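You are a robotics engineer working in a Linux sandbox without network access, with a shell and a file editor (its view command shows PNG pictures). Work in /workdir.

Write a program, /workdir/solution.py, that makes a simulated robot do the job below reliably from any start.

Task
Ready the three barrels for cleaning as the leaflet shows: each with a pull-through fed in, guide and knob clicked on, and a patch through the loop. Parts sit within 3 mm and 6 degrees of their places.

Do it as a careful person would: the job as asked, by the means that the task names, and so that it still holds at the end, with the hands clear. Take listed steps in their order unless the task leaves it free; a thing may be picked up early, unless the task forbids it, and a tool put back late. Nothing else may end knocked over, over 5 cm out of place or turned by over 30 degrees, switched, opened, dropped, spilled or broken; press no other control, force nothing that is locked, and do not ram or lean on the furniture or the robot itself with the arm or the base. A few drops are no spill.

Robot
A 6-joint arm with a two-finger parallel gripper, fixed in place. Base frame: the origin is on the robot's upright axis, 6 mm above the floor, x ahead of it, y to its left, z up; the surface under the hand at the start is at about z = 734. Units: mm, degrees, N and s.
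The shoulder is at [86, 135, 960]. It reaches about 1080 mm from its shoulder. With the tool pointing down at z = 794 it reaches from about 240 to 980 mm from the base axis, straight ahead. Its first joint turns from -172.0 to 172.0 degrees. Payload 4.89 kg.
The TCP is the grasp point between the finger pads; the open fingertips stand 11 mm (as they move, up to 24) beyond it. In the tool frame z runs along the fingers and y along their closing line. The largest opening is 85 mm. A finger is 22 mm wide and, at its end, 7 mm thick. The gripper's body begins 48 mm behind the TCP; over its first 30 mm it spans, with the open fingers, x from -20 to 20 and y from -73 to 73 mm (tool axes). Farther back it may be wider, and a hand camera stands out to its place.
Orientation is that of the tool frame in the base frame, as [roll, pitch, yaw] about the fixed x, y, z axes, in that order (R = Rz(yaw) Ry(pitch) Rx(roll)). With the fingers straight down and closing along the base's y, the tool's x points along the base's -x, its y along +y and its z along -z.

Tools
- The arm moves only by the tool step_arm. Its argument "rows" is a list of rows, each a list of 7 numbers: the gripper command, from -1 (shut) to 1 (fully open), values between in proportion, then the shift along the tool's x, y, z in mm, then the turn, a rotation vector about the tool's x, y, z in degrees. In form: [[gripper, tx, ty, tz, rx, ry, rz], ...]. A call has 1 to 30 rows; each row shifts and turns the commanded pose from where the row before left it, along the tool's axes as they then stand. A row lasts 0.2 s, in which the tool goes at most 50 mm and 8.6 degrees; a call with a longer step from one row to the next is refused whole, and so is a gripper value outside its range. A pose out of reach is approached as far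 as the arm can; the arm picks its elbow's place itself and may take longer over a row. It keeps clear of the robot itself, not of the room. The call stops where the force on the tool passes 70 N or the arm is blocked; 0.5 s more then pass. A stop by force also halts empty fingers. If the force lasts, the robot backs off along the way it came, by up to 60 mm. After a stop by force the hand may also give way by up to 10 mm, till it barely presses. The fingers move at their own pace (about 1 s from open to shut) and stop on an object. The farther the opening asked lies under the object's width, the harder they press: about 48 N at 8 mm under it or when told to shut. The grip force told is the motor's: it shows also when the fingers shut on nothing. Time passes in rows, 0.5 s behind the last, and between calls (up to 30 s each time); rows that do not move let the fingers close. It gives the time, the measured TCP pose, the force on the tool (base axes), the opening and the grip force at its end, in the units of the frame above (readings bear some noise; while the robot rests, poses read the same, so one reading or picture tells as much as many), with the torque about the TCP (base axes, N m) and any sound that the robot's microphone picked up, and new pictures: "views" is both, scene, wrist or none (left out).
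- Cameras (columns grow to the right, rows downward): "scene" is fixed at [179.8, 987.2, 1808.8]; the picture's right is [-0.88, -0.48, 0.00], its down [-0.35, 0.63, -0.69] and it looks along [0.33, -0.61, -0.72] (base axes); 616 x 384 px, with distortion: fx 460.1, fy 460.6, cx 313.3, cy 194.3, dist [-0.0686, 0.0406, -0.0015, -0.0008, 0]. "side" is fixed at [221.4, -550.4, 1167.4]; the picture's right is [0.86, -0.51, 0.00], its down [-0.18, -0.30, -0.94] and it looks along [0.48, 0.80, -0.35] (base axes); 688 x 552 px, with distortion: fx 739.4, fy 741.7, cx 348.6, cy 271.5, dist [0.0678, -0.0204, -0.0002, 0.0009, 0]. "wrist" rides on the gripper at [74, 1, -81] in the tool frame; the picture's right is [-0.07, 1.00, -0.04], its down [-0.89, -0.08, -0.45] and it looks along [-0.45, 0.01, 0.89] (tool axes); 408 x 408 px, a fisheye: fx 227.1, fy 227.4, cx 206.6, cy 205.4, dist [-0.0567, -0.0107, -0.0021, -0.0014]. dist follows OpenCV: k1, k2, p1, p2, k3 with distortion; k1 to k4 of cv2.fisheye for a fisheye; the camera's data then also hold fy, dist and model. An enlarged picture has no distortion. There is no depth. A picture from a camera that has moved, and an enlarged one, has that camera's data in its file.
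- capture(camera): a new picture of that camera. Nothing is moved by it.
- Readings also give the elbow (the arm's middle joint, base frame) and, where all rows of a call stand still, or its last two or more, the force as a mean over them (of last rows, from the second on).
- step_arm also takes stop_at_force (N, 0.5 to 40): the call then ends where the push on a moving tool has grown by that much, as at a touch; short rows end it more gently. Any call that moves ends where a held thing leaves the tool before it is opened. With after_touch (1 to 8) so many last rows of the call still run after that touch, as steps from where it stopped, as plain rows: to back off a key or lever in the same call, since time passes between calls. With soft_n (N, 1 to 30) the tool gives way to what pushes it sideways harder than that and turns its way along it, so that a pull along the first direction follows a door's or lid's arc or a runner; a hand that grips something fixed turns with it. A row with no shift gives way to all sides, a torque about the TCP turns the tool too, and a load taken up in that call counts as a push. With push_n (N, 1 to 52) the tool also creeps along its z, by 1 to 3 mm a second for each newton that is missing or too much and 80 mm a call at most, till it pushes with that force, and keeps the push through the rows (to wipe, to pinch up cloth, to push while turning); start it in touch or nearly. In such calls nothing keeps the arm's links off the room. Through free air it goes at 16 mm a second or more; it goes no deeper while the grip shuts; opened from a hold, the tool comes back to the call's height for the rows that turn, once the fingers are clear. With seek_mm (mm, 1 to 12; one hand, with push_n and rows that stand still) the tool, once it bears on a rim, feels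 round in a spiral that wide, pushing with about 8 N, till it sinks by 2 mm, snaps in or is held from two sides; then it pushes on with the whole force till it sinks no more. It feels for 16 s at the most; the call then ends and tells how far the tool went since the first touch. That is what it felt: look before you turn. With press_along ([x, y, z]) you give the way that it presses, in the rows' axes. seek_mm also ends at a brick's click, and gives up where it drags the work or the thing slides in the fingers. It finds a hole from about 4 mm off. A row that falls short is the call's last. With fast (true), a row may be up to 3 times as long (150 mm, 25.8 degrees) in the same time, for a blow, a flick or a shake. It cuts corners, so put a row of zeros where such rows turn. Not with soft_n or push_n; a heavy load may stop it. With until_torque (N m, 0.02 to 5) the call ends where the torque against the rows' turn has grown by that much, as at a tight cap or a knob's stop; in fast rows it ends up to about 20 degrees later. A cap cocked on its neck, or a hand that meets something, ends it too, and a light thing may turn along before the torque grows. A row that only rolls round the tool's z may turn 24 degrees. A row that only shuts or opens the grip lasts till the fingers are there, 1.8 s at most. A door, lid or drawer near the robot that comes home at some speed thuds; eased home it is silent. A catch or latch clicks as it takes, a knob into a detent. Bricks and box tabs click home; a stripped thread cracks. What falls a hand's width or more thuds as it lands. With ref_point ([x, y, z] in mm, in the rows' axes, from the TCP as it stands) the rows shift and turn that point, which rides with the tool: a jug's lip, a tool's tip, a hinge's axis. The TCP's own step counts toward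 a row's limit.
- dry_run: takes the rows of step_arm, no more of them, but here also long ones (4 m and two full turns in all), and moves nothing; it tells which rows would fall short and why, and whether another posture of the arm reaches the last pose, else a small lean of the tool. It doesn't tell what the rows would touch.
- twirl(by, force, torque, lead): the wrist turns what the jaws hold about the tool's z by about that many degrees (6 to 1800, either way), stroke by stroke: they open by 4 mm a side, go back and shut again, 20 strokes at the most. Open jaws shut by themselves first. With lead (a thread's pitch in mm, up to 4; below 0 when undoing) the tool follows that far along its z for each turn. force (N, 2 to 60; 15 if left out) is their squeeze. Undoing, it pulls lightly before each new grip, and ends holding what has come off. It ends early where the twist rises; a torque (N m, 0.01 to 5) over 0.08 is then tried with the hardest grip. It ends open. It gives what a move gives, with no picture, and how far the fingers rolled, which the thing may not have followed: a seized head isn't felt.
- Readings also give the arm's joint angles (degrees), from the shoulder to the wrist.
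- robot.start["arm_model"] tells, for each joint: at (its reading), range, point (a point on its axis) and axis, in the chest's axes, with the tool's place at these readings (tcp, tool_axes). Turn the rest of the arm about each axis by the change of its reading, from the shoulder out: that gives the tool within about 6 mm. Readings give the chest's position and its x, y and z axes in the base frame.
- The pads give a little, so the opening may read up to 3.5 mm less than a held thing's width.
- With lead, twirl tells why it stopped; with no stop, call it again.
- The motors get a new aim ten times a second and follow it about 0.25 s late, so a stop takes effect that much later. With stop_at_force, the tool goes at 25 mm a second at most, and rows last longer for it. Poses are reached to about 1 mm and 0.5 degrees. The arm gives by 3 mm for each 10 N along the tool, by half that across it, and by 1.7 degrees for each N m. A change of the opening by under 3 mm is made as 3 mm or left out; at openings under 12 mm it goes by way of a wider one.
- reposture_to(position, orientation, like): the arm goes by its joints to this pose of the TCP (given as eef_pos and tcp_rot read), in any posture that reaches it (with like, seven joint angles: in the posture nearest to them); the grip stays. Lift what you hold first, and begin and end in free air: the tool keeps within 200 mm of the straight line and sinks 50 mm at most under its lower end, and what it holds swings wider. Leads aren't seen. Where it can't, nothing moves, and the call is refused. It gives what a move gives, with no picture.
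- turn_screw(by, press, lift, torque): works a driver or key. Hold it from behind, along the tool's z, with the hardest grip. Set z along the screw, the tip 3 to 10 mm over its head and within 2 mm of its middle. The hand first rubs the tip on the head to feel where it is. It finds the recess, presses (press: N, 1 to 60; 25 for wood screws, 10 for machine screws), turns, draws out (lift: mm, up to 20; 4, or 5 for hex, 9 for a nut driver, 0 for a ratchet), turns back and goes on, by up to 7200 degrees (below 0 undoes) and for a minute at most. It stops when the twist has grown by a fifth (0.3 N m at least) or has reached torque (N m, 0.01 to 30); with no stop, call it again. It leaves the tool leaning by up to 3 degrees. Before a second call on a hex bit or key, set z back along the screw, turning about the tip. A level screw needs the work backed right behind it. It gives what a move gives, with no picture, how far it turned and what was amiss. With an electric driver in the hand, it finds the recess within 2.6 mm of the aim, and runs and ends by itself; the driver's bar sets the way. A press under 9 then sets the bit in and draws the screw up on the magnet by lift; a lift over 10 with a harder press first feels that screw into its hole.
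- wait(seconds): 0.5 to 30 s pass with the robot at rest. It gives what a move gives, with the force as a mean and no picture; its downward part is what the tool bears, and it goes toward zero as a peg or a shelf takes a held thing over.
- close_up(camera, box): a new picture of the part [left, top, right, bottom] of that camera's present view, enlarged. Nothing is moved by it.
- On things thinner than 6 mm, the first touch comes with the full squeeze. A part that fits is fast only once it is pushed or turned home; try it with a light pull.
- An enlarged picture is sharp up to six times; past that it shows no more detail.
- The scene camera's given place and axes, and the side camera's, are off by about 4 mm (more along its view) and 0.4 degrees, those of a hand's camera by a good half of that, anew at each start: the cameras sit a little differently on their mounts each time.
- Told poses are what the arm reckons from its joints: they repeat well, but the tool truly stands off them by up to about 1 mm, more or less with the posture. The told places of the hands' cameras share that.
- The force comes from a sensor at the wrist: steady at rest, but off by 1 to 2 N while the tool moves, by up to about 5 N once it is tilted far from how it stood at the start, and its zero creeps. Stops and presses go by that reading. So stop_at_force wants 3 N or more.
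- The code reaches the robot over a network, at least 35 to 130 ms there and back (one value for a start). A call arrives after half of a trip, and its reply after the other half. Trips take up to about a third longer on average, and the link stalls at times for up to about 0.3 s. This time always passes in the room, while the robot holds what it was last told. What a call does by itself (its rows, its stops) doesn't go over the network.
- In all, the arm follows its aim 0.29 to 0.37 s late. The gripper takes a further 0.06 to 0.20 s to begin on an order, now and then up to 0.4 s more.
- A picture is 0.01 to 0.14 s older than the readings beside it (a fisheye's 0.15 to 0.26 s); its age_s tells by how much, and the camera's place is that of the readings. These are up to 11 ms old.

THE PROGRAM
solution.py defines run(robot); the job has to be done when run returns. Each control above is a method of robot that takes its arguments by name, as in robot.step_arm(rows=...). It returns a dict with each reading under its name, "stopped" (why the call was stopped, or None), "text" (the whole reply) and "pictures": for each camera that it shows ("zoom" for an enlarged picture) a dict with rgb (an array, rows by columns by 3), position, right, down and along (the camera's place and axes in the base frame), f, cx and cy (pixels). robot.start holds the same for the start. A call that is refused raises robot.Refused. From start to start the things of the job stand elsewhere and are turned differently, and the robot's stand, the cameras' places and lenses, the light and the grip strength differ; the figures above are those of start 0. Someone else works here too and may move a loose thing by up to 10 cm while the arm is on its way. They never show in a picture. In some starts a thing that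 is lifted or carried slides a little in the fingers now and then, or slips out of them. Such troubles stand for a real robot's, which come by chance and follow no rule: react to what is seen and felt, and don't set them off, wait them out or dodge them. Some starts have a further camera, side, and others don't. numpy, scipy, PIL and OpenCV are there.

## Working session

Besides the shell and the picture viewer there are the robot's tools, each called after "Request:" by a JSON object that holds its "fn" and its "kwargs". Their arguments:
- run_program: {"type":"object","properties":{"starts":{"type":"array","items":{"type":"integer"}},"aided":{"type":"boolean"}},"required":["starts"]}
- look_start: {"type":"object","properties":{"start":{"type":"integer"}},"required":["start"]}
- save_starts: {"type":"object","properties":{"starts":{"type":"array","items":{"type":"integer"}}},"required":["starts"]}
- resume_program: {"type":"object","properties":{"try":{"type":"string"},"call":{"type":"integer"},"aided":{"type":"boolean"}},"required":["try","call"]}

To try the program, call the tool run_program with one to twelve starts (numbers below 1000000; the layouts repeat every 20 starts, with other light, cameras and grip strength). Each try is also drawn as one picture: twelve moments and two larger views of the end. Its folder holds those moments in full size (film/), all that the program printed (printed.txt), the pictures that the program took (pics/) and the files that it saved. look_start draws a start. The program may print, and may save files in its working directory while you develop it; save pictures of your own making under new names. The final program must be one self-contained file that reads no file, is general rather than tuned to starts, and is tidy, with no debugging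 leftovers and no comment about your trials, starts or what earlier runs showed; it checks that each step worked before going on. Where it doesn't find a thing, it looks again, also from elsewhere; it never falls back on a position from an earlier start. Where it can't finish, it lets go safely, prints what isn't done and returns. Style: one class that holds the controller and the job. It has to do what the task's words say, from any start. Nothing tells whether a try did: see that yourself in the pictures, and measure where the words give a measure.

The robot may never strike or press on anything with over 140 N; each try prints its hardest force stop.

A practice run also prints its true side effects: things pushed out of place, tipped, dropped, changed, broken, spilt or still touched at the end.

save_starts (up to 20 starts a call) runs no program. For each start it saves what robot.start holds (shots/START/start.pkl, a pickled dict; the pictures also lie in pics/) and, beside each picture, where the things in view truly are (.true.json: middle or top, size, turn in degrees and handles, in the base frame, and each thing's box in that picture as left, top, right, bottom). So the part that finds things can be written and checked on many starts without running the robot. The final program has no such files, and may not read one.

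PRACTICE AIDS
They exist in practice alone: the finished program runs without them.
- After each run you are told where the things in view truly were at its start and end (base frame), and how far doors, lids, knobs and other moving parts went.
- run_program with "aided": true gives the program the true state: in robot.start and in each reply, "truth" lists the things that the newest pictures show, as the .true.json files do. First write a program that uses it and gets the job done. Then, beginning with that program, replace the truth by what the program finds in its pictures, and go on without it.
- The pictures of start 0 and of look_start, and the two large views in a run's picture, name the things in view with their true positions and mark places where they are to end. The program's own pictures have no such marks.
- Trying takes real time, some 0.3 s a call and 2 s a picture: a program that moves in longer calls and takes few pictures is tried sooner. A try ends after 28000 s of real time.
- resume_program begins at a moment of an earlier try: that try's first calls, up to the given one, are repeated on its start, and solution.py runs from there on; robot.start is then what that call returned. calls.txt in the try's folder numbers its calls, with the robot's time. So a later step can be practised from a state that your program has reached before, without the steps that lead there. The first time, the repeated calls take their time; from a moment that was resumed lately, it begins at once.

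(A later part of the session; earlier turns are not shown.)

```bash
cd /workdir && cat src/e_job.py
```

```text
# ---------------------------------------------------------------- the job

# For each part, in the leaflet's order: where along its axis it is gripped, its width there, the opening that holds
# it, its place in its lane, and the likely errors (shift, swing) of a rough pose from the search.
BORE = pose((0, 0, 44.7), turn(Y * -0.5))
PARTS = {
    'barrel': Record(grip=25, width=14, squeeze=0, place=BORE @ pose((-17.1, 0, 0)),
                     doubt=((5, 1.5, 2), (1.5, 0.5, 1.5))),
    'guide': Record(grip=1, width=22.5, squeeze=0, place=BORE @ pose((86.3, 0, 0)), doubt=(2.5, (0, 1, 8))),
    'pull-through': Record(grip=-35, width=3, squeeze=0, place=BORE @ pose((-9.5, 0, -1)),
                           doubt=((5, 1, 1.5), (20, 0.2, 0.6))),
    'knob': Record(grip=0, width=22.5, squeeze=0, place=BORE @ pose((-150, 0, -1)), doubt=(2.5, (0, 1, 8))),
    'patch': Record(grip=17, width=9, squeeze=5.5, place=pose((CUP_X, 0, 46), UPRIGHT), doubt=(3, (0, 2, 2))),
}
ROUGH_TABLE = 734
WORK_LOW, WORK_HIGH = (400, -330), (1060, 760)
GOOD_MATCH = 0.52
NUDGES = 0.9 * np.array([(0, 0), (0, 1), (0, -1), (1, 0), (-1, 0), (0, 2), (0, -2)])
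ROD, ROD_OPENING = 'pull-through', 15


class Mishap(Exception):
    """A step went wrong; a new attempt may mend it."""


class Job:
    def __init__(self, robot):
        self.robot = robot
        self.read(robot.start)
        self.opening = 85
        self.lens = robot.start['pictures']['wrist']
        self.mount = inv(self.tool) @ camera_of(self.lens)
        self.stand = None
        self.white = np.zeros(3)
        self.loose = []
        self.placed = {}
        self.done = set()
        self.clearing = None
        self.held = None
        self.snapped = False

    # ------------------------------------------------------------ what is known

    @property
    def scale(self):
        return self.stand.scale

    @property
    def table(self):
        return self.stand.pose[2, 3] if self.stand else ROUGH_TABLE

    def on_stand(self, *point):
        return apply(frame_of(self.stand), point)

    def carried(self, tool):
        return changed(self.held, pose=tool @ self.held.in_hand)

    def things(self):
        return ([self.stand] if self.stand else []) + self.loose + list(self.placed.values())

    def goal(self, kind, lane):
        """A part's place. What lines up with a bore follows the barrel, which has some play in the stand."""
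        def nominal(name):
            place = PARTS[name].place
            return self.stand.pose @ pose((place[:3, 3] + Y * lane) * self.scale, place[:3, :3])

        if kind in ('barrel', 'patch'):
            return nominal(kind)
        return self.placed['barrel', lane].pose @ inv(nominal('barrel')) @ nominal(kind)

    def bore(self, lane, x):
        """The frame on the axis of a lane's barrel, at the stand's x."""
        return self.placed['barrel', lane].pose @ pose(X * (x - PARTS['barrel'].place[0, 3]) * self.scale)

    def error_of(self, kind, lane):
        """A placed part's pose in the frame of its goal."""
        return inv(self.goal(kind, lane)) @ self.placed[kind, lane].pose

    # ------------------------------------------------------------ moving

    def read(self, reply):
        self.tool = pose(reply['eef_pos'], Rotation.from_euler('xyz', reply['tcp_rot'], degrees=True).as_matrix())
        self.width = reply['grip_width']
        self.force = np.array(reply.get('mean force', reply['force']))

    def move(self, *goals, step=40, rest=0, touch=None):
        """Through the goals, from the measured pose. Tells whether a touch of that many newtons ended it early."""
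        poses = [self.tool]
        for goal in goals:
            poses += path(poses[-1], goal, step)
        poses += poses[-1:] * rest
        steps = [inv(before) @ after for before, after in zip(poses, poses[1:])]
        rows = np.array([[self.opening / 42.5 - 1, *by[:3, 3], *turn_vector(by[:3, :3])] for by in steps]).tolist()
        for first in range(0, len(rows), 30):
            reply = self.robot.step_arm(rows=rows[first:first + 30], **({'stop_at_force': touch} if touch else {}))
            self.read(reply)
            self.snapped |= any(sound in reply['text'] for sound in ('snap', 'click'))
            if reply['stopped']:
                if touch and 'force' in reply['stopped']:
                    return True
                raise Mishap(reply['stopped'])
        return False

    def settle(self, goal):
        """To the goal, making up for what the joints' friction leaves undone."""
        for _ in range(3):
            self.move(goal, step=15, rest=1)
            if norm(self.tool[:3, 3] - goal[:3, 3]) < 0.5:
                break

    def set_fingers(self, opening):
        self.opening = opening
        self.move(rest=3)

    def press(self, way, force):
        """Creep along the way till the hand bears with that force."""
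        self.move(rest=3)
        free = self.force
        for _ in range(14):
            missing = force - (free - self.force) @ way
            if missing < 0.6:
                return
            self.move(shifted(self.tool, way * np.clip(0.4 * missing, 0.6, 1)), rest=3)
        raise Mishap('the fingers found nothing to bear on')

    def lifted(self, tool):
        """The pose, raised so far that the hand and what it holds pass over everything."""
        moving = [hand(tool, self.opening)] + ([self.carried(tool)] if self.held else [])
        lowest = min(points_of(part)[:, 2].min() for part in moving)
        highest = max([points_of(other)[:, 2].max() for other in self.things()] + [self.table + 65])
        return shifted(tool, Z * max(highest + 14 - lowest, 0))

    def travel(self, goal, opening=None):
        """Up, across, and to the goal or to the lowest safe place over it."""
        up = self.lifted(self.tool)
        if up[2, 3] > self.tool[2, 3] + 3:
            self.move(up, step=25)
        if opening is not None:
            self.opening = opening
        self.move(self.lifted(goal), rest=2 if self.held or abs(self.width - self.opening) < 3 else 5)

    def descend(self, tool):
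        """Bring the open fingers to a pose along their own line, with care."""
        if self.move(tool @ pose(-Z * 40), tool, step=8, touch=8):
            self.move(tool @ pose(-Z * 45), step=15)
            raise Mishap('the fingers met something on their way')
        self.settle(tool)

    # ------------------------------------------------------------ seeing

    def look(self, points, margin):
        """An enlarged picture of the points and about that many millimetres around them."""
        lens, local = self.lens, apply(inv(self.tool @ self.mount), np.reshape(points, (-1, 3)))
        off_axis = np.arccos(unit(local)[:, 2:])
        radius = lens['f'] * off_axis * np.polyval([*lens['dist'][::-1], 1], off_axis ** 2)
        pixels = (lens['cx'], lens['cy']) + radius * unit(local[:, :2])
        half = np.ptp(pixels, axis=0).max() / 2 + lens['f'] * np.arctan(margin / norm(local, axis=1).mean())
        half, middle = int(np.clip(half, 30, 125)), (pixels.min(0) + pixels.max(0)) / 2
        column, row = np.clip(middle, half, np.array(lens['rgb'].shape[1::-1]) - half).astype(int).tolist()
        reply = self.robot.close_up(camera='wrist', box=[column - half, row - half, column + half, row + half])
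        blockers = [hand(self.tool, self.width), *self.things()] + ([self.carried(self.tool)] if self.held else [])
        return view_of(reply['pictures']['zoom'], self.tool @ self.mount, blockers)

    def look_along(self, part):
        """Enlarged pictures of those stretches of a part that are before the camera."""
        low, high = part.shape.low[0], part.shape.high[0]
        count = int((high - low) / 110) + 1
        centres = apply(frame_of(part), np.outer(low + (np.arange(count) + 0.5) * (high - low) / count, X))
        return [self.look(centre, (high - low) / count / 2 + 15) for centre in centres
                if angle(apply(inv(self.tool @ self.mount), centre), Z) < 44]

    def face(self, point, azimuth, tilt, distance):
        """Bring the camera to look at a point from that side, tilted so far from overhead."""
        axes = turn(Z * azimuth) @ DOWN
        eye = point + distance * turn(Z * azimuth) @ turn(Y * tilt) @ Z
        self.travel(within_reach(pose(eye - axes @ self.mount[:3, 3], axes), point), None if self.held else 85)

    def overview(self, x, y):
        point = np.array([x, y, self.table])
        self.face(point, 180, 7, 420)
        return self.look(point, 190)

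    def survey(self, attempt):
        """Pictures of the whole work area, each attempt from other places."""
        shift = (0, 50, -50)[attempt % 3]
        across = np.array([-120, 100, 320, 540]) + shift
        return [self.overview(x, y) for x, row in ((620 + shift, across), (850 + shift, across[::-1])) for y in row]

    def find_stand(self):
        for attempt in range(3):
            views = self.survey(attempt)
            for rough in search('stand', views, self.white, WORK_LOW, WORK_HIGH, self.table, 1, 3):
                rough.pose = shifted(rough.pose, -Z * PLATE_TOP)
                stand = best_fit([changed(way, scale=scale) for way in either_way(rough) for scale in (0.93, 1.03)],
                                 showing(views, rough), 6, (0, 0, 3), 0.04)
                if stand.match > GOOD_MATCH:
                    self.stand = stand
                    return views
        raise Mishap('the stand is not to be seen')

    def calibrate(self):
        """Measure how the camera sits on the hand, the stand's place and scale, and the colour of the light."""
        views, yaw = [], heading_of(self.stand.pose[:3, 0])
        inward = yaw + 90 * np.sign((SHOULDER - self.stand.pose[:3, 3]) @ self.stand.pose[:3, 1])
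        for x, azimuth in ((95, yaw), (-20, inward), (95, yaw + 180)):
            self.face(self.on_stand(x, 0, 25), azimuth, 20, 210)
            views.append(self.look(self.on_stand(x, 0, 25), 85))

        def stand_at(by):
            return changed(self.stand, pose=self.stand.pose @ pose(by[:3], turn(Z * by[3])), scale=self.scale + by[4])

        def mount_at(by):
            return pose(self.mount[:3, 3] + (by[5], by[6], 0), self.mount[:3, :3] @ turn(by[7:10]))

        by, match = fit(lambda by: [(stand_at(by), view)
                                    for view in wobbled(views, by[10:], inv(self.mount) @ mount_at(by))],
                        [3, 3, 4, 0.7, 0.012, 3, 3, 0.3, 0.3, 0.3, *[0.04] * 6])
        self.stand, self.mount = stand_at(by), mount_at(by)
        self.set_fingers(30)
        view = changed(self.look(apply(self.tool, (11, 0, 6)), 33), blockers=[])
        marks = fitted(pads(self.tool, self.width), [view], (0.2, 0.3, 4), 0)
        if min(match, marks.match) < GOOD_MATCH:
            raise Mishap('the camera could not be calibrated')
        depth = (inv(self.tool) @ marks.pose)[2, 3]
        self.mount, self.stand.pose = shifted(self.mount, -Z * depth), shifted(self.stand.pose, Z * depth)
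        view = self.look(self.on_stand(POCKET_X, 0, 36), 75)
        rims = [self.on_stand(POCKET_X + x, lane + y, 36) for lane in LANES for x in range(-18, 19, 3) for y in (-13, 13)]
        grey = np.median(sample(view.tone, project(view, [rims]))[0], axis=0)
        self.white = grey - grey.mean()

    def accounted_for(self, points):
        """Which points lie in a known thing or on the leaflet behind the stand."""
        local = apply(inv(self.stand.pose), points)
        behind = local[:, 1] * np.sign((self.stand.pose[:3, 3] - SHOULDER) @ self.stand.pose[:3, 1])
        return ((clearance(self.things()[1:], points) < 8) | (clearance([self.stand], points) < 4)
                | ((np.abs(local[:, 0]) < 240) & (behind > 100)))

    def take_stock(self, kind, views, low=WORK_LOW, high=WORK_HIGH):
        """Add the parts of that kind which the views show to the loose ones, till all three are known."""
        found = []
        missing = len(LANES) - sum(other.kind == kind for other in self.things())
        for rough in search(kind, views, self.white, low, high, self.table, self.scale, 10, self.accounted_for):
            if sum(part.match > 0.7 for part in found) >= missing:
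                break
            ways = either_way(rough) if kind in ('barrel', 'pull-through', 'knob') else [rough]
            part = best_fit(ways, showing(views, rough), *PARTS[kind].doubt)
            twins = {other.name: other.match for other in found if norm((other.pose - part.pose)[:2, 3]) < 14}
            if part.match > max([GOOD_MATCH, *twins.values()]):
                found = [other for other in found if other.name not in twins] + [part]
        self.loose += sorted(found, key=lambda part: -part.match * part.score ** 0.5)[:missing]

    def inspect(self, part):
        """The part as measured from two sides, or None if it is not there."""
        middle = part.pose[:3, 3]
        if part.kind in ('guide', 'knob'):
            ways, tilt, azimuths = either_way(part), 34, heading_of(part.pose[:3, 0]) + np.array([0, 180])
        else:
            ways, tilt, azimuths = [part], 26, heading_of(SHOULDER - middle) + np.array([-50, 50])
        views = []
        for azimuth in sorted(azimuths, key=lambda azimuth: angle(heading(azimuth), self.tool[:3, 0])):
            self.face(middle, azimuth, tilt, 230)
            views += self.look_along(part)
        part = best_fit(ways, views, 2.5, PARTS[part.kind].doubt[1])
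        return changed(part, views=views) if part.match > GOOD_MATCH else None

    def find(self, kind):
        """A loose part of that kind, freshly measured. What is not where it was is looked for nearby, then all over."""
        surveys = 0
        for _ in range(10):
            known = [part for part in self.loose if part.kind == kind]
            if known:
                expected = min(known, key=lambda part: norm(part.pose[:3, 3] - SHOULDER))
                self.loose = [part for part in self.loose if part is not expected]
                part = self.inspect(expected)
                if part:
                    return part
                near = expected.pose[:2, 3]
                self.take_stock(kind, [self.overview(*near)], near - 250, near + 250)
            elif surveys < 3:
                self.take_stock(kind, self.survey(surveys))
                surveys += 1
        raise Mishap(f'no {kind} is to be seen')

    def move_stand(self, stand):
        for part in self.placed.values():
            part.pose = stand.pose @ inv(self.stand.pose) @ part.pose
        self.stand = stand

    def follow_stand(self, lane, x):
        """Measure the stand and a lane's barrel anew from where the hand is. Tells whether the stand was there."""
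        view = self.look(self.on_stand(x, lane / 2, 30), 70)
        stand = fitted(self.stand, [view], (2, 1.5, 0), (0, 0, 0.4))
        if stand.match < GOOD_MATCH:
            return False
        self.move_stand(stand)
        if ('barrel', lane) in self.placed:
< truncated lines 299-452 >
...elf.move(shifted(self.aim(goal), Z * (over + 4)), step=8, rest=2, touch=6)
        self.check_held()
        for nudge in NUDGES:
            tool = shifted(self.aim(goal), self.stand.pose[:3, :2] @ nudge)
            self.settle(shifted(tool, Z * over))
            if not self.move(shifted(tool, Z * 2), step=3, touch=6):
                self.move(shifted(self.tool, Z * (tool[2, 3] - self.tool[2, 3])), step=1, rest=2, touch=6)
            self.check_held()
            if self.carried(self.tool).pose[2, 3] < goal[2, 3] + 3:
                return True
            self.move(shifted(self.tool, Z * (tool[2, 3] + over - self.tool[2, 3])), step=8)
        return False

    def set_down(self, place):
        """Leave the held part at a place off the stand, lowering it till it bears."""
        tool = self.aim(place)
        self.travel(tool)
        if not self.move(shifted(tool, Z * 8), step=8, touch=6):
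            self.move(shifted(tool, -Z * 8), step=2, touch=5)
        self.loose.append(self.release())

    def line_up(self, goal, offset):
        """Bring the held part to stand so far along its axis from the goal, and give the tool pose for the goal."""
        way = goal[:3, 0] * offset
        self.travel(shifted(self.aim(goal), way))
        self.check_held()
        if self.move(shifted(self.aim(goal), way + 4 * unit(way)), step=8, rest=2, touch=6):
            raise Mishap(f'the {self.held.kind} met something on the way down')
        self.check_held()
        tool = self.aim(goal)
        self.settle(shifted(tool, way))
        return tool

    # ------------------------------------------------------------ the leaflet's steps

    def seat_barrel(self, lane):
        self.check_lane(lane, POCKET_X, self.aim(self.goal('barrel', lane))[:3, :3])
        if not self.lower(self.goal('barrel', lane), 18):
            raise Mishap('the barrel does not go into its pocket')

    def click_guide(self, lane):
        self.snapped = False
        for force, beyond in ((6, 1.5), (12, 3), (20, 4)):
            self.check_lane(lane, 80, self.aim(self.goal('guide', lane))[:3, :3])
            goal = self.goal('guide', lane)
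            tool, inward = self.line_up(goal, 15), -goal[:3, 0]
            self.move(shifted(tool, inward * beyond), step=1.5, rest=2, touch=force)
            if self.snapped or self.move(shifted(tool, -inward * 18), step=2, touch=4):
                return self.move(tool, step=1.5)
        raise Mishap('the guide does not click on')

    def first_stroke(self, lane):
        """Where a pull-through is when it has gone in so far that the fingers come to the guide."""
        return self.bore(lane, FUNNEL_X - PARTS[ROD].grip) @ pose(X * 15)

    def start_rod(self, lane):
        self.check_lane(lane, 90, self.aim(self.first_stroke(lane))[:3, :3])
        tool = self.line_up(self.first_stroke(lane), (PARTS[ROD].grip - TIP_X) * self.scale - 11)
        if self.held.slid:
            raise Mishap('the pull-through has slid in the fingers')
        start = self.tool
        if self.move(tool, step=5, touch=3.5) and norm((self.tool - tool)[:3, 3]) > 25:
            self.move(start, step=10)
            raise Mishap('the pull-through does not go into the bore')
        self.follow_stand(lane, 75)

    def feed_rod(self, lane):
        """Work the pull-through in, stroke by stroke, taking it as it sags and bringing it onto the bore's axis."""
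        rod, funnel = self.placed[ROD, lane], pose((15, 0, 16), turn(Z * 180) @ DOWN)
        for stroke in range(8):
            if self.error_of(ROD, lane)[0, 3] < 8:
                break
            if stroke == 0:
                self.check_lane(lane, 90, about_axis(self.bore(lane, FUNNEL_X), funnel)[:3, :3], ROD_OPENING)
            front, breech = about_axis(self.bore(lane, FUNNEL_X), funnel), self.bore(lane, BREECH_X)
            inside = -apply(inv(breech) @ frame_of(rod), X * TIP_X)[0] / self.scale
            sag = np.degrees(2.3 / max(inside, 40)) * (inside < 150)
            length = min(self.error_of(ROD, lane)[0, 3], 56 * self.scale)
            back = breech @ pose(-Z * 1.2, turn(Y * sag)) @ pose(X * length) @ inv(breech) @ front
            (self.settle if stroke else self.descend)(back)
            self.grip_rod(lane)
            start = self.tool
            self.move(front, step=5, touch=3.5)
            pushed = shifted(rod.pose, breech[:3, 0] * (breech[:3, 0] @ (self.tool - start)[:3, 3]))
            self.set_fingers(ROD_OPENING)
            steady = self.follow_stand(lane, 75)
            rod.pose = pushed
            if not steady:
                self.find_rod(lane)
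        self.centre_loop(lane, -1.2)

    def grip_rod(self, lane):
        self.set_fingers(0)
        if self.width < 1.2:
            self.set_fingers(ROD_OPENING)
            self.find_rod(lane)

    def find_rod(self, lane):
        """See how far in a pull-through is that was not where it should be, and have the step begin anew."""
        self.check_lane(lane, 90, self.tool[:3, :3])
        views = [self.overview(*self.on_stand(x, lane, 0)[:2]) for x in (210, 10)]
        guesses = [changed(self.placed[ROD, lane], pose=self.goal(ROD, lane) @ pose(X * x)) for x in range(-20, 200, 8)]
        self.placed[ROD, lane] = best_fit(guesses, views, (3, 1, 2), (20, 1, 0.5))
        if self.placed[ROD, lane].match < 0.45:
            self.give_up_place(ROD, lane)
        raise Mishap('the pull-through was not where it should be')

    def centre_loop(self, lane, offset):
        """Take the pull-through by its crimp, and shift and roll it till its loop lies open over the cup."""
        crimp = pose((LOOP_X * self.scale - 11, 0, 18), DOWN)
        self.check_lane(lane, CUP_X - 10, about_axis(self.goal(ROD, lane), crimp)[:3, :3], ROD_OPENING)
        goal = self.goal(ROD, lane)
        towards_robot = 38 * np.sign((goal[:3, 3] - SHOULDER) @ goal[:3, 1])
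        for attempt in range(8):
            if not self.see_loop(lane):
                self.find_rod(lane)
            error = self.error_of(ROD, lane)
            roll = (turn_vector(error[:3, :3])[0] + 90) % 180 - 90
            if abs(error[0, 3] - offset) < 1 and abs(roll) < 35:
                return
            upright = inv(goal) @ about_axis(goal, crimp)
            leans = (0, 0) if abs(roll) < 35 else (towards_robot, 0) if roll * towards_robot > 0 else (0, towards_robot)
            here, there = (rolled(goal @ pose(X * x), lean) @ upright for x, lean in zip((error[0, 3], offset), leans))
            if attempt == 0:
                self.descend(goal @ pose(X * error[0, 3]) @ upright)
            self.settle(here)
            self.grip_rod(lane)
            self.settle(there)
            self.set_fingers(ROD_OPENING)
            self.placed[ROD, lane].pose = goal @ pose(X * offset)
            self.move(goal @ pose(X * offset) @ upright, rest=2)
        raise Mishap('the loop does not stay over the cup')

    def hang_knob(self, lane):
        """Slide the knob over the tip. The pull-through gives way at a touch, so the camera tells how deep it is."""
        self.check_lane(lane, MUZZLE_X, self.aim(self.goal('knob', lane))[:3, :3])
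        if not self.see_tip(lane):
            raise Mishap('no tip shows at the muzzle')
        rod, muzzle = self.placed[ROD, lane], self.bore(lane, MUZZLE_X)
        at_tip = rod.pose @ pose(X * (TIP_X - KNOB_HALF) * self.scale)
        tool, inward = self.line_up(at_tip, -4), at_tip[:3, 0]
        room = -apply(inv(muzzle) @ frame_of(rod), X * TIP_X)[0] - 1.5
        self.snapped, travel, depth = False, 0, 0
        for nudge in NUDGES:
            for wanted in (6.5, KNOB_DEPTH - 1):
                travel = min(travel + (wanted - depth) * self.scale, room)
                self.move(shifted(tool, at_tip[:3, :3] @ (travel, *nudge)), step=1.5, rest=3)
                self.see_tip(lane)
                depth = (self.carried(self.tool).pose - rod.pose)[:3, 3] @ inward / self.scale + KNOB_HALF - TIP_X
                if self.snapped or depth > KNOB_DEPTH - 3.5:
                    return
                if depth < 4.8:
                    break
            if travel >= room:
                break
        self.move(shifted(tool, -inward * 6), step=5)
        raise Mishap('the tip does not go into the knob')

    def see_knob(self, lane):
        """Measure a hanging knob and the tip in it, and give how deep that sits."""
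        knob = self.placed['knob', lane]
        view = self.look(points_of(knob), 12)
        knob = fitted(changed(knob, pose=pose(knob.pose[:3, 3], self.bore(lane, 0)[:3, :3])), [view], (2, 1, 1), (0, 4, 2))
        if knob.match < 0.45 or not self.see_tip(lane):
            self.give_up_place('knob', lane)
        self.placed['knob', lane] = knob
        return (inv(self.placed[ROD, lane].pose) @ knob.pose)[0, 3] / self.scale + KNOB_HALF - TIP_X

    def click_knob(self, lane):
        """Pinch the knob home: one fingertip bears on the rod behind its tip, the other is behind the knob."""
        side = np.sign((SHOULDER - self.stand.pose[:3, 3]) @ self.stand.pose[:3, 1])
        axes = turn(Y * -5) @ turn(Z * 90 * side) @ DOWN
        for force in (3, 3, 4.5, 4.5, 6, None):
            over = about_axis(self.goal('knob', lane), pose(Z * 24, axes))
            self.check_lane(lane, MUZZLE_X - 10, over[:3, :3], 55)
            depth, rod = self.see_knob(lane), self.placed[ROD, lane]
            if self.snapped or (force is None and depth > KNOB_DEPTH - 0.7):
                return self.centre_loop(lane, 0)
            neck = -apply(inv(self.bore(lane, MUZZLE_X)) @ frame_of(rod), X * NECK_X)[0]
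            if neck < 8.6:
                self.centre_loop(lane, -1.2)
                self.placed['knob', lane].pose = self.goal('knob', lane) @ pose(-X * 3)
            elif force:
                gap = min((neck - 7) / 2, 1.5)
                opening = (NECK_X - TIP_X - depth + 2 * KNOB_HALF) * self.scale + gap + 2
                edge = pose((NECK_X * self.scale + gap, 0, 1.5), axes) @ pose((0, -side * opening / 2, -fingertip(opening)))
                tool = about_axis(rod.pose, edge)
                self.set_fingers(opening)
                self.descend(tool @ pose(-Z * 3))
                self.press(tool[:3, 2], force)
                self.set_fingers(2 * KNOB_HALF * self.scale + 1.5)
                self.move(self.tool @ pose(-Z * 1.5))
                self.set_fingers(self.width + 4)
                self.move(self.tool @ pose(-Z * 30), step=8)
        raise Mishap('the knob does not click on')

    def insert_patch(self, lane):
        self.check_lane(lane, CUP_X - 20, self.aim(self.goal('patch', lane))[:3, :3])
        if not self.lower(self.goal('patch', lane), 36):
            raise Mishap('the patch does not go through the loop into the cup')

    def give_up_place(self, kind, lane):
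        self.loose.append(self.placed.pop((kind, lane)))
        self.done.discard((kind, lane))
        raise Mishap(f'the {kind} is not at its place')

    def confirm(self, kind, lane):
        """See from two sides that a part sits at its place."""
        part = self.inspect(changed(self.placed[kind, lane], pose=self.goal(kind, lane)))
        if part:
            self.placed[kind, lane] = part
        error = self.error_of(kind, lane)
        if not part or norm(error[:3, 3]) > 3 or angle(error[:3, 0], X) > 6:
            self.give_up_place(kind, lane)

    # ------------------------------------------------------------ the whole

    def clear_feed_line(self, lane):
        """Move any patch that stands in a pull-through's way to where a barrel has lain."""
        for patch in [part for part in self.loose if part.kind == 'patch']:
            x, y, _ = apply(inv(frame_of(self.stand)), patch.pose[:3, 3])
            if 160 < x < 440 and abs(y - lane) < (38 if x < 215 else 20):
                self.loose = [part for part in self.loose if part is not patch]
                patch = self.inspect(patch)
                if patch:
                    spots = apply(self.clearing, np.outer((0, -30, 30), X))
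                    spot = spots[clearance(self.things(), spots, 20).argmax()]
                    place = pose((*spot[:2], self.table + 34 * self.scale), UPRIGHT)
                    self.pick(patch, place)
                    self.set_down(place)

    def recover(self):
        """After a mishap, put a held part back where it came from, or note that it has fallen."""
        if self.held:
            self.move(rest=3)
            if self.width < PARTS[self.held.kind].squeeze + 0.8:
                fallen, self.held = self.carried(self.tool), None
                self.loose.append(changed(fallen, pose=shifted(fallen.pose, Z * (self.table + 20 - fallen.pose[2, 3]))))
            else:
                self.set_down(self.held.pose)
        elif self.width > self.opening + 0.8:
            self.set_fingers(self.width + 10)

    def install(self, kind, lane):
        """Fetch a part, put it in its lane and finish it there, with new attempts where that fails."""
        put, finish = {'barrel': (self.seat_barrel, None), 'guide': (self.click_guide, None),
                       ROD: (self.start_rod, self.feed_rod), 'knob': (self.hang_knob, self.click_knob),
                       'patch': (self.insert_patch, None)}[kind]
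        for _ in range(6):
            try:
                self.recover()
                if (kind, lane) not in self.placed:
                    if kind == ROD:
                        self.clear_feed_line(lane)
                    if kind == 'knob' and self.error_of(ROD, lane)[0, 3] > 1:
                        self.feed_rod(lane)
                    self.pick(self.find(kind), self.first_stroke(lane) if kind == ROD else self.goal(kind, lane))
                    if self.clearing is None:
                        self.clearing = self.held.pose @ pose(-X * 20)
                    put(lane)
                    self.placed[kind, lane] = self.release()
                finish(lane) if finish else self.confirm(kind, lane)
                return self.done.add((kind, lane))
            except (Mishap, self.robot.Refused) as mishap:
                self.report(mishap)

    def report(self, mishap):
        print(f'Mishap: {mishap}.')

    def run(self):
        views = self.find_stand()
        told = self.mount
        self.calibrate()
        views = [changed(view, camera=view.camera @ inv(told) @ self.mount) for view in views]
        for kind in PARTS:
            self.take_stock(kind, views)
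        self.assemble()

    def assemble(self):
        lanes = sorted(LANES, key=lambda lane: -norm(self.on_stand(0, lane, 0) - SHOULDER))
        for kind in PARTS:
            for lane in lanes:
                if (kind, lane) not in self.done:
                    self.install(kind, lane)
            lanes = [lane for lane in lanes if (kind, lane) in self.done]
        self.recover()
        self.overview(*self.stand.pose[:2, 3])


def run(robot):
    Job(robot).run()
```

```bash
cd /workdir && sed -n 290,456p src/e_job.py
```

```text
    def follow_stand(self, lane, x):
        """Measure the stand and a lane's barrel anew from where the hand is. Tells whether the stand was there."""
        view = self.look(self.on_stand(x, lane / 2, 30), 70)
        stand = fitted(self.stand, [view], (2, 1.5, 0), (0, 0, 0.4))
        if stand.match < GOOD_MATCH:
            return False
        self.move_stand(stand)
        if ('barrel', lane) in self.placed:
            barrel = changed(self.placed['barrel', lane], pose=self.goal('barrel', lane))
            self.placed['barrel', lane] = fitted(barrel, [view], (0.4, 0.4, 0), (0, 0, 0.15), wobble=0)
        return True

    def find_stand_again(self):
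        middle = self.stand.pose[:2, 3]
        views = [self.overview(*self.on_stand(x, 0, 0)[:2]) for x in (-130, 130)]
        guesses = [self.stand]
        for rough in search('stand', views, self.white, middle - 330, middle + 330, self.table, self.scale, 3):
            guesses += [changed(self.stand, pose=shifted(way.pose, -Z * PLATE_TOP)) for way in either_way(rough)
                        if way.pose[:3, 0] @ self.stand.pose[:3, 0] > 0]
        views = [changed(view, blockers=view.blockers[:1]) for view in views]
        self.move_stand(best_fit(guesses, views, (7, 7, 0), (0, 0, 3)))

    def check_lane(self, lane, x, axes, opening=None):
        """Look at a lane from just over its point x, with the tool's axes as they will stand there."""
        for _ in range(3):
            point = self.on_stand(x, lane, 35)
            self.travel(within_reach(pose(point - axes @ (45, 0, 95), axes), point), opening)
            if self.follow_stand(lane, x):
                return
            self.find_stand_again()
        raise Mishap('the stand is not to be seen')

    def see_rod(self, lane, low, high, offsets, rolls=(0,)):
        """Measure a lane's pull-through by its stretch from low to high. Tells whether that was to be seen."""
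        rod, along = self.placed[ROD, lane], self.error_of(ROD, lane)[0, 3]
        piece = cropped(rod, (rod.shape.edges[:, 0] > low) & (rod.shape.edges[:, 0] < high))
        guesses = [changed(piece, pose=rolled(self.goal(ROD, lane) @ pose(X * (along + offset)), roll))
                   for offset in offsets for roll in rolls]
        view = self.look(np.vstack([points_of(guess) for guess in guesses]), 8)
        seen = best_fit(guesses, [view], (1.5, 0.7, 0.2), (12 * (len(rolls) > 1), 0, 0), 0, 0.02)
        if seen.match > 0.45:
            rod.pose = seen.pose
        return seen.match > 0.45

    def see_tip(self, lane):
        return self.see_rod(lane, TIP_X - 1, NECK_X + 20, np.arange(-3, 13, 3))

    def see_loop(self, lane):
        return self.see_rod(lane, LOOP_X - 1, np.inf, (-3, 1, 5), range(-75, 90, 30))

    def see_held(self, in_hand, shift, swing):
        """Where the held part is seen in the tool's frame, and whether that looks other than the given pose.

        Only its side towards the camera shows, and the pads leave it free in their own plane only.
        """
        part = changed(self.held, pose=self.tool @ in_hand)
        part = cropped(part, apply(inv(self.tool), points_of(part))[:, 0] > -18)
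        view = self.look(points_of(part), 14)
        grip = apply(in_hand, X * PARTS[part.kind].grip * self.scale)

        def slid(by):
            return changed(part, pose=self.tool @ rolled(shifted(swung(in_hand, by[3:6], grip), by[:3]), by[6]))

        by, match = fit(lambda by: [(slid(by), view)], [shift, 0.4, shift, 0.7, swing, 0.7, 4 * (part.kind == 'barrel')])
        if match < 0.4:
            raise Mishap(f'the {part.kind} is not in the fingers')
        return inv(self.tool) @ slid(by).pose, outline_shift(part, slid(by), view) > 3.5

    def check_held(self):
        """Follow any slide of the held part since it was last seen."""
        seen, slid = self.see_held(self.held.in_hand, 2.5, 4)
        if slid:
            self.held.in_hand, self.held.slid = seen, True

    # ------------------------------------------------------------ handling

    def room(self, tool, opening):
        """How much room the hand has at that pose; below zero if it can't get there and away."""
        return clearance(self.things(), points_of(hand(tool, opening)), 10).min() if workable(tool) else -1

    def tool_for(self, kind, goal, in_hand, room=0):
        """The most upright tool pose that brings a part, held so, to its goal; round parts may roll."""
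        tools = goal @ (ROLLS[:1] if kind == 'barrel' else ROLLS) @ inv(in_hand)
        cost = tilt_of(tools) - tools[:, :3, 0] @ self.tool[:3, 0]
        for tool in tools[np.argsort(cost)]:
            if tilt_of(tool) < 60 and self.room(tool, PARTS[kind].width + 10) >= room:
                return tool
        return None

    def plan_grasp(self, part, goal):
        """The tool pose, as upright as reach and neighbours allow, to take the part and put it at its goal."""
        spec, lowest = PARTS[part.kind], points_of(part)[:, 2].min()
        floor = self.table + (11 if lowest > self.table + 5 else 1)
        options = []
        for side in (0, 180) if part.kind in ('guide', 'knob', 'patch') else (0,) if part.kind == 'barrel' else (180,):
            for pitch in PITCHES:
                grasps = ROLLS @ pose(X * spec.grip * self.scale, turn(Y * pitch) @ turn(Z * side) @ DOWN)
                tools, placing = part.pose @ grasps, tilt_of(goal @ grasps)
                costs = tilt_of(tools) + (placing if part.kind == 'barrel' else placing.min())
                options += zip(costs - tools[:, :3, 0] @ self.tool[:3, 0], tools)
        options = sorted((option for option in options if tilt_of(option[1]) < 60), key=lambda option: option[0])
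        best = None
        for cost, tool in options:
            if best and cost > best[0]:
                break
            tool = tool @ pose(Z * (6 - fingertip(spec.width)))
            depth = min(points_of(hand(tool, spec.width + gap))[:, 2].min() for gap in (0, 12))
            back = max(floor - depth, 0) / -tool[2, 2]
            tool = tool @ pose(-Z * back)
            along = abs(tool[:3, 2] @ part.pose[:3, 0])
            if (6 - back) * np.sqrt(max(1 - along ** 2, 0)) + 11 * along < 0.5:
                continue
            room = self.room(tool, spec.width + 12)
            cost += 4 * back + 4 * max(6 - room, 0)
            if room > 0.5 and not (best and cost > best[0]):
                if self.tool_for(part.kind, goal, inv(tool) @ part.pose, 1) is not None:
                    best = cost, tool
        if best is None:
            raise Mishap(f'the {part.kind} lies where it cannot be gripped')
        return best[1]

    def pick(self, part, goal):
        """Take the part, with a last look from just over it, and lift it."""
        spec = PARTS[part.kind]
        try:
            tool = self.plan_grasp(part, goal)
            grasp = inv(part.pose) @ tool
            self.travel(tool @ pose(-Z * 65), spec.width + 12)
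            views = self.look_along(part)
            if fitted(part, views, 1, (2, 0.5, 0.5)).match < GOOD_MATCH - 0.1:
                raise Mishap(f'the {part.kind} has moved')
            part = fitted(part, views + part.views, 0.7, (part.kind == 'barrel', 0.3, 0.5))
            self.descend(part.pose @ grasp)
            self.set_fingers(spec.squeeze)
            if not -3.5 < self.width - spec.width * self.scale < 2 or self.width < spec.squeeze + 0.8:
                raise Mishap(f'the fingers missed the {part.kind}')
        except Mishap:
            self.loose.append(part)
            raise
        self.held = changed(part, in_hand=centred(inv(self.tool) @ part.pose, spec.grip * self.scale), slid=False)
        self.held.in_hand, _ = self.see_held(self.held.in_hand, 0.4, 0.25)
        self.move(shifted(self.tool, Z * 25), step=8)

    def release(self):
        """Open the fingers a little, and draw them off the part."""
        part, self.held = self.carried(self.tool), None
        self.set_fingers(PARTS[part.kind].width + 10)
        self.move(self.tool @ pose(-Z * 30), step=15)
        return part

    def aim(self, goal):
        """The tool pose that brings the held part to the goal."""
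        tool = self.tool_for(self.held.kind, goal, self.held.in_hand)
        if tool is None:
            raise Mishap(f'the {self.held.kind} cannot be put in place as it is held')
        return tool

    def lower(self, goal, over):
        """Lower the held part to its goal, feeling about where it lands too high. Tells whether it got there."""
        self.travel(self.aim(goal))
        self.check_held()
        self.move(shifted(self.aim(goal), Z * (over + 4)), step=8, rest=2, touch=6)
        self.check_held()
        for nudge in NUDGES:
            tool = shifted(self.aim(goal), self.stand.pose[:3, :2] @ nudge)
            self.settle(shifted(tool, Z * over))
```

```bash
cd /workdir && cat src/a_geom.py src/b_vision.py
```

```text
"""Ready three barrels for cleaning: barrels, guides, pull-throughs, knobs, patches, in the leaflet's order.

Poses are 4x4 matrices in the base frame (mm). Every part has its axis along its own x. Shapes are given at
their nominal size; the kit's true scale is measured on the stand. Things are found by colour and outline in the
wrist camera's pictures, and then placed exactly by fitting the edges of their shapes.
"""
from functools import cache
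from types import SimpleNamespace as Record

import cv2
import numpy as np
from scipy.spatial.transform import Rotation

X, Y, Z = np.eye(3)
inv, norm = np.linalg.inv, np.linalg.norm


# ---------------------------------------------------------------- poses

def pose(position=(0, 0, 0), axes=np.eye(3)):
    result = np.eye(4)
    result[:3, :3], result[:3, 3] = axes, position
    return result


def turn(vector):
    """The rotation matrix of a rotation vector in degrees."""
    return Rotation.from_rotvec(vector, degrees=True).as_matrix()


def turn_vector(axes):
    return Rotation.from_matrix(axes).as_rotvec(degrees=True)


def apply(frame, points):
    return np.asarray(points, float) @ frame[:3, :3].T + frame[:3, 3]


def shifted(frame, by):
    return pose(frame[:3, 3] + by, frame[:3, :3])


def swung(frame, vector, pivot):
    """The frame, turned about a point."""
    rotation = turn(vector)
    return pose(pivot + rotation @ (frame[:3, 3] - pivot), rotation @ frame[:3, :3])


def unit(v):
    return v / np.maximum(norm(v, axis=-1, keepdims=True), 1e-9)


def heading(degrees):
    return turn(Z * degrees)[:, 0]


def heading_of(v):
    return np.degrees(np.arctan2(v[1], v[0]))


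def angle(a, b):
    return np.degrees(np.arctan2(norm(np.cross(a, b)), np.dot(a, b)))


def axes_along(x, up=Z):
    """Axes with the given x, whose z is as near to up as it can be."""
    x = unit(np.asarray(x, float))
    y = np.cross(up, x)
    y = unit(y if norm(y) > 1e-3 else np.cross(X, x))
    return np.column_stack([x, y, np.cross(x, y)])


# ---------------------------------------------------------------- shapes

def box(low, high, frame=np.eye(4)):
    low, high = np.minimum(low, high), np.maximum(low, high)
    return Record(frame=frame @ pose((low + high) / 2), half=(high - low) / 2, outer=None)


def turned(outer, inner=None, frame=np.eye(4)):
    """A solid of revolution about x, from (x, radius) points of its outside and of its hole."""
    return Record(frame=frame, outer=np.array(outer, float), inner=None if inner is None else np.array(inner, float))


def wire(a, b, radius):
    a, b = np.array(a, float), np.array(b, float)
    return turned([(0, radius), (norm(b - a), radius)], frame=pose(a, axes_along(b - a)))


def distance_to(solids, points):
    """About how far the points are outside the solids; below zero inside."""
    nearest = np.full(points.shape[:-1], np.inf)
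    for solid in solids:
        local = (points - solid.frame[:3, 3]) @ solid.frame[:3, :3]
        if solid.outer is None:
            gap = (np.abs(local) - solid.half).max(-1)
        else:
            x, radius = local[..., 0], np.hypot(local[..., 1], local[..., 2])
            ends = np.maximum(solid.outer[0, 0] - x, x - solid.outer[-1, 0])
            gap = np.maximum(radius - np.interp(x, *solid.outer.T), ends)
            if solid.inner is not None:
                gap = np.maximum(gap, np.interp(x, *solid.inner.T, left=-99, right=-99) - radius)
        nearest = np.minimum(nearest, gap)
    return nearest


def edges_of(solid, spacing):
    """Rows of point, tangent and signed radius. A radius marks the outline of a cylinder about that point."""
    def spread(low, high, least=3, most=24):
        count = int(np.clip((high - low) / spacing, least, most))
        return low + (np.arange(count) + 0.5) * (high - low) / count

    rows = []
    if solid.outer is None:
        for k, along in enumerate((X, Y, Z)):
            for signs in ((0, 1, 1), (0, 1, -1), (0, -1, 1), (0, -1, -1)):
                corner = solid.half * np.roll(signs, k)
                rows += [[*(corner + t * along), *along, 0] for t in spread(-solid.half[k], solid.half[k])]
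    else:
        for (x0, r0), (x1, r1) in zip(solid.outer, solid.outer[1:]):
            if r0 == r1:
                rows += [[x, 0, 0, *X, r] for x in spread(x0, x1) for r in (r0, -r0)]
        for x, r in [*solid.outer, *([] if solid.inner is None else solid.inner)]:
            if r > 1.5:
                for a in spread(0, 2 * np.pi * r, 16, 48) / r:
                    rows.append([x, r * np.cos(a), r * np.sin(a), 0, -np.sin(a), np.cos(a), 0])
    rows = np.array(rows)
    return np.column_stack([apply(solid.frame, rows[:, :3]), rows[:, 3:6] @ solid.frame[:3, :3].T, rows[:, 6]])


def shape(solids, spacing=1.5):
    edges = np.vstack([edges_of(solid, spacing) for solid in solids])
    return Record(solids=solids, edges=edges, low=edges[:, :3].min(0) - 1, high=edges[:, :3].max(0) + 1)


LANES = (52.9, 0, -52.9)
PLATE_TOP = 12
MUZZLE_X, FORK_X, POCKET_X, BREECH_X, FUNNEL_X, CUP_X = -117.1, -86, 46.5, 82.9, 100.7, 149.5
TIP_X, NECK_X, LOOP_X = -138, -118, 138
KNOB_HALF, KNOB_DEPTH = 16.5, 14
UPRIGHT = axes_along(Z)
LOOP = [(138, 0.8), (150, 7.2), (160, 9.6), (168, 7.6), (172.4, 2.6)]
LOOP = [(x, y, 0) for x, y in LOOP] + [(x, -y, 0) for x, y in LOOP[::-1]]
POCKETS = [box((POCKET_X - 20.1, y - 14, PLATE_TOP), (POCKET_X + 20.1, y + 14, 36.1)) for y in LANES]
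FORKS = [box((FORK_X - 7.2, y - 12.8, PLATE_TOP), (FORK_X + 7.2, y + 12.8, 48.9)) for y in LANES]
CUPS = [turned([(PLATE_TOP, 9.1), (32.7, 9.1)], [(30.6, 5.4), (32.7, 7.4)], pose((CUP_X, y, 0), UPRIGHT)) for y in LANES]
FERRULE, CRIMP = turned([(-138, 1), (-137, 2), (-118, 2)]), turned([(118, 2.25), (138, 2.25)])
SHAPES = {
    'stand': shape([box((-173, -73, 0), (173, 73, PLATE_TOP)), *POCKETS, *FORKS, *CUPS], 3),
    'barrel': shape([turned([(-100, 7), (100, 7)]), box((47.3, -10.2, -20), (79.9, 10.2, 10.1))]),
    'guide': shape([turned([(-14.4, 11.25), (14.4, 11.25)],
                           [(-14.4, 8.75), (-12.85, 7.2), (-3.4, 7.2), (-3.3, 3), (14.4, 9.4)])]),
    'pull-through': shape([FERRULE, wire(-118 * X, -94 * X, 1.5), wire(-94 * X, 118 * X, 1.5), CRIMP,
                           *[wire(a, b, 0.8) for a, b in zip(LOOP, LOOP[1:])]]),
    'knob': shape([turned([(-16.5, 8.1), (-13.4, 11.25), (16.5, 11.25)], [(13.3, 2.2), (16.5, 5.4)])]),
    'patch': shape([turned([(-26.5, 4.5), (26.5, 4.5)])]),
}


def thing(kind, where, scale=1, form=None):
    """A shape at a pose. Its name stays with every changed copy of it."""
    return Record(name=object(), kind=kind, shape=form or SHAPES[kind], pose=where, scale=scale)


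def changed(record, **fields):
    return Record(**{**vars(record), **fields})


def cropped(part, keep):
    """The part with only those of its edges that are marked."""
    return changed(part, shape=changed(part.shape, edges=part.shape.edges[keep]))


def frame_of(part):
    return part.pose @ np.diag([part.scale] * 3 + [1])


def clearance(things, points, limit=30):
    """How far each point is from the nearest of the things, up to the limit."""
    nearest = np.full(points.shape[:-1], float(limit))
    for other in things:
        local = apply(inv(frame_of(other)), points)
        near = ((local > other.shape.low - limit) & (local < other.shape.high + limit)).all(-1)
        if near.any():
            nearest[near] = np.minimum(nearest[near], distance_to(other.shape.solids, local[near]) * other.scale)
    return nearest


def fingertip(opening):
    """How far the fingertips stand beyond the TCP; the fingers swing on links."""
    return -32.95 + np.sqrt(57.15 ** 2 - (opening / 2 - 4.9) ** 2)


@cache
def hand_shape(opening):
    tip, half = fingertip(opening), opening / 2
    solids = []
    for s in (1, -1):
        solids += [box((-11, s * half, tip - 37.5), (11, s * (half + 7.5), tip)),
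                   box((-8, s * (half + 7), tip - 45), (8, s * (half + 15), tip - 5)),
                   box((-18, s * half, -78), (18, s * (half + 16), tip - 39)),
                   box((-14, s * half, -100), (14, s * (half * 0.2 + 65), tip - 47))]
    return shape(solids, 4)


def hand(tool, opening):
    return thing('hand', tool, form=hand_shape(round(opening)))


def pads(tool, opening):
    """The bright sides of the finger pads, as a mark by which the camera sees where the tool is."""
    tip, half = fingertip(opening), opening / 2
    sides = [box((10.99, s * (half + 1.55), tip - 35.8), (11, s * (half + 6.7), tip - 2)) for s in (1, -1)]
    return thing('pads', tool, form=shape(sides, 2))


# ---------------------------------------------------------------- pictures

def camera_of(picture):
    axes = np.column_stack([picture['right'], picture['down'], picture['along']])
    return pose(picture['position'], Rotation.from_matrix(axes).as_matrix())


def view_of(picture, camera, blockers):
    """A pinhole picture with its camera's pose and the things that may stand in its way."""
    tone = np.log(cv2.GaussianBlur(picture['rgb'].astype(np.float32), (0, 0), 0.8) + 50)
    streaks = cv2.blur(tone, (1, 7))
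    grain = max(np.percentile(norm(streaks[:, 2:] - streaks[:, :-2], axis=2), 35), 0.005)
    return Record(tone=tone, grain=grain, camera=camera, f=picture['f'],
                  centre=np.array([picture['cx'], picture['cy']]), blockers=blockers)


def project(view, points):
    local = apply(inv(view.camera), points)
    return view.centre + view.f * local[..., :2] / np.maximum(local[..., 2:], 1)


def within(view, pixels, margin=4):
    return ((pixels > margin) & (pixels < np.array(view.tone.shape[1::-1]) - 1 - margin)).all(-1)


def sample(image, pixels):
    pixels = pixels.astype(np.float32)
    return cv2.remap(image, pixels[..., 0], pixels[..., 1], cv2.INTER_LINEAR, borderMode=cv2.BORDER_REPLICATE)


def hidden(view, points, things):
    shares = np.concatenate([np.geomspace(0.003, 0.1, 14), np.arange(0.12, 0.8, 0.02)])
    rays = points[:, None] + (view.camera[:3, 3] - points)[:, None] * shares[:, None]
    return clearance(things, rays, 0).min(1) < -0.12


def visible_edges(part, view):
    """The points and tangents, in the shape's own frame, of the edges that the view shows."""
    frame = frame_of(part)
    points, tangents, radii = np.split(part.shape.edges, [3, 6], axis=1)
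    to_eye = apply(inv(frame), view.camera[:3, 3]) - points
    to_eye -= tangents * (to_eye * tangents).sum(1, keepdims=True)
    sine = np.minimum(np.abs(radii) / np.maximum(norm(to_eye, axis=1, keepdims=True), 1e-6), 1)
    points = points + unit(np.cross(tangents, to_eye)) * radii * np.sqrt(1 - sine ** 2)
    points = points + unit(to_eye) * np.abs(radii) * sine
    seen = within(view, project(view, apply(frame, points))) & (sine[:, 0] < 0.9)
    blockers = [part] + [other for other in view.blockers if other.name is not part.name]
    seen[seen] = ~hidden(view, apply(frame, points[seen]), blockers)
    return points[seen], tangents[seen]


def outline_shift(part, moved, view):
    """By how many pixels the part's edges lie elsewhere in the view once it has moved."""
    points, tangents = visible_edges(part, view)
    here, ahead, there = (project(view, apply(frame_of(which), points + by * tangents))
                          for which, by in ((part, 0), (part, 0.1), (moved, 0)))
    return np.percentile(np.abs(((there - here) * unit(ahead - here)[:, ::-1]) @ (1, -1)), 95)


def edge_peaks(view, pixels, normals, reach):
    """The offsets and strengths (0 to 1) of the colour steps that lie along each normal."""
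    offsets = np.arange(-reach - 4, reach + 5)
    line = pixels[:, None] + offsets[:, None] * normals[:, None]
    aside = normals[:, None, ::-1] * (1, -1)
    tone = np.mean([sample(view.tone, line + k * aside) for k in (-3, -1.5, 0, 1.5, 3)], axis=0)
    step = norm(tone[:, 2:] - tone[:, :-2], axis=2)
    before, here, after = step[:, 2:-4], step[:, 3:-3], step[:, 4:-2]
    rise = np.maximum(here - np.minimum(step[:, :-6], step[:, 6:]), 0)
    strength = np.where((here >= before) & (here > after), rise ** 2 / (rise ** 2 + (4 * view.grain) ** 2), 0)
    offsets = offsets[4:-4] + 0.5 * (after - before) / np.maximum(2 * here - before - after, 1e-6) * (strength > 0)
    return offsets, strength


def fit(sightings, spread):
    """The parameters that lay the shapes' edges best on the pictures, and the share of edges then matched.

    sightings(parameters) gives pairs of a thing and a view of it; spread is each parameter's likely size.
    A random search that narrows step by step finds the basin, and least squares finish.
    """
    spread = np.array(spread, float)
    best, chance = np.zeros(len(spread)), np.random.default_rng(0)

    def pixels_at(scaled, along=0.0):
        return [project(view, apply(frame_of(part), points + along * tangents))
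                for (part, view), (points, tangents) in zip(sightings(scaled * spread), edges)]

    for width in (1, 0.3, 0):
        pairs = sightings(best * spread)
        edges = [visible_edges(part, view) for part, view in pairs]
        pixels = pixels_at(best)
        if sum(map(len, pixels)) < 10:
            return best * spread, 0.0
        normals = [unit(ahead - here)[:, ::-1] * (1, -1) for here, ahead in zip(pixels, pixels_at(best, 0.1))]
        slopes = np.column_stack([((np.vstack(pixels_at(best + nudge)) - np.vstack(pixels)) * np.vstack(normals)).sum(1)
                                  for nudge in np.eye(len(spread)) * 0.01]) / 0.01
        sway = norm(slopes, axis=1)
        reach = int(np.clip(2.5 * width * sway.max(), 6, 90))
        peaks = [edge_peaks(view, here, normal, reach)
                 for (_, view), here, normal in zip(pairs, pixels, normals) if len(here)]
        offsets, strength = (np.vstack(column) for column in zip(*peaks))
        rows, steps = np.arange(len(slopes)), np.zeros((1, len(spread)))
        for jitter in width * 0.55 ** np.arange(6 if width else 0):
            blur = np.clip(0.2 * jitter * sway, 1.3, 10)[:, None]
            table = np.pad(strength, ((0, 0), (25, 25)))
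            table = np.max([np.roll(table, k, 1) * np.exp(-0.5 * (k / blur) ** 2)
                            for k in range(-int(2.4 * blur.max()), int(2.4 * blur.max()) + 1)], axis=0)
            steps = np.vstack([steps, chance.choice(steps, 1500) + jitter * chance.normal(size=(1500, len(spread)))])
            cells = np.clip(np.rint(steps @ slopes.T).astype(int) + reach + 25, 0, table.shape[1] - 1)
            merit = table[rows, cells].mean(1) - 0.003 * ((best + steps) ** 2).sum(1)
            steps = steps[np.argsort(-merit)[:40]]
        step = steps[0]
        for blur in (2, 1.5, 1.2, 1.2, 1.2):
            misses = offsets - (slopes @ step)[:, None]
            weights = strength * np.exp(-0.5 * (misses / blur) ** 2)
            weighted = slopes.T * weights.sum(1) * 0.3
            pull = slopes.T @ (weights * misses).sum(1) * 0.3 - (best + step)
            step = step + np.linalg.solve(weighted @ slopes + np.eye(len(spread)), pull)
        best = best + step
    return best * spread, weights.max(1).mean()


def wobbled(views, by, correction=np.eye(4)):
    """The views with their cameras corrected and each turned a little, as their told poses bear noise."""
    return [changed(view, camera=view.camera @ correction @ pose(axes=turn([*wobble, 0])))
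            for view, wobble in zip(views, np.reshape(by, (-1, 2)))]


def fitted(part, views, shift, swing, growth=0, wobble=0.06):
    """The part where the views show it, given its likely errors along and about its own axes and in its scale."""
    def moved(by):
        return changed(part, pose=part.pose @ pose(by[:3], turn(by[3:6])), scale=part.scale + by[6])

    by, match = fit(lambda by: [(moved(by), view) for view in wobbled(views, by[7:])],
                    [*np.ones(3) * shift, *np.ones(3) * swing, growth, *[wobble] * 2 * len(views)])
    return changed(moved(by), match=match)


def best_fit(guesses, views, *doubt):
    return max((fitted(guess, views, *doubt) for guess in guesses), key=lambda part: part.match)
```

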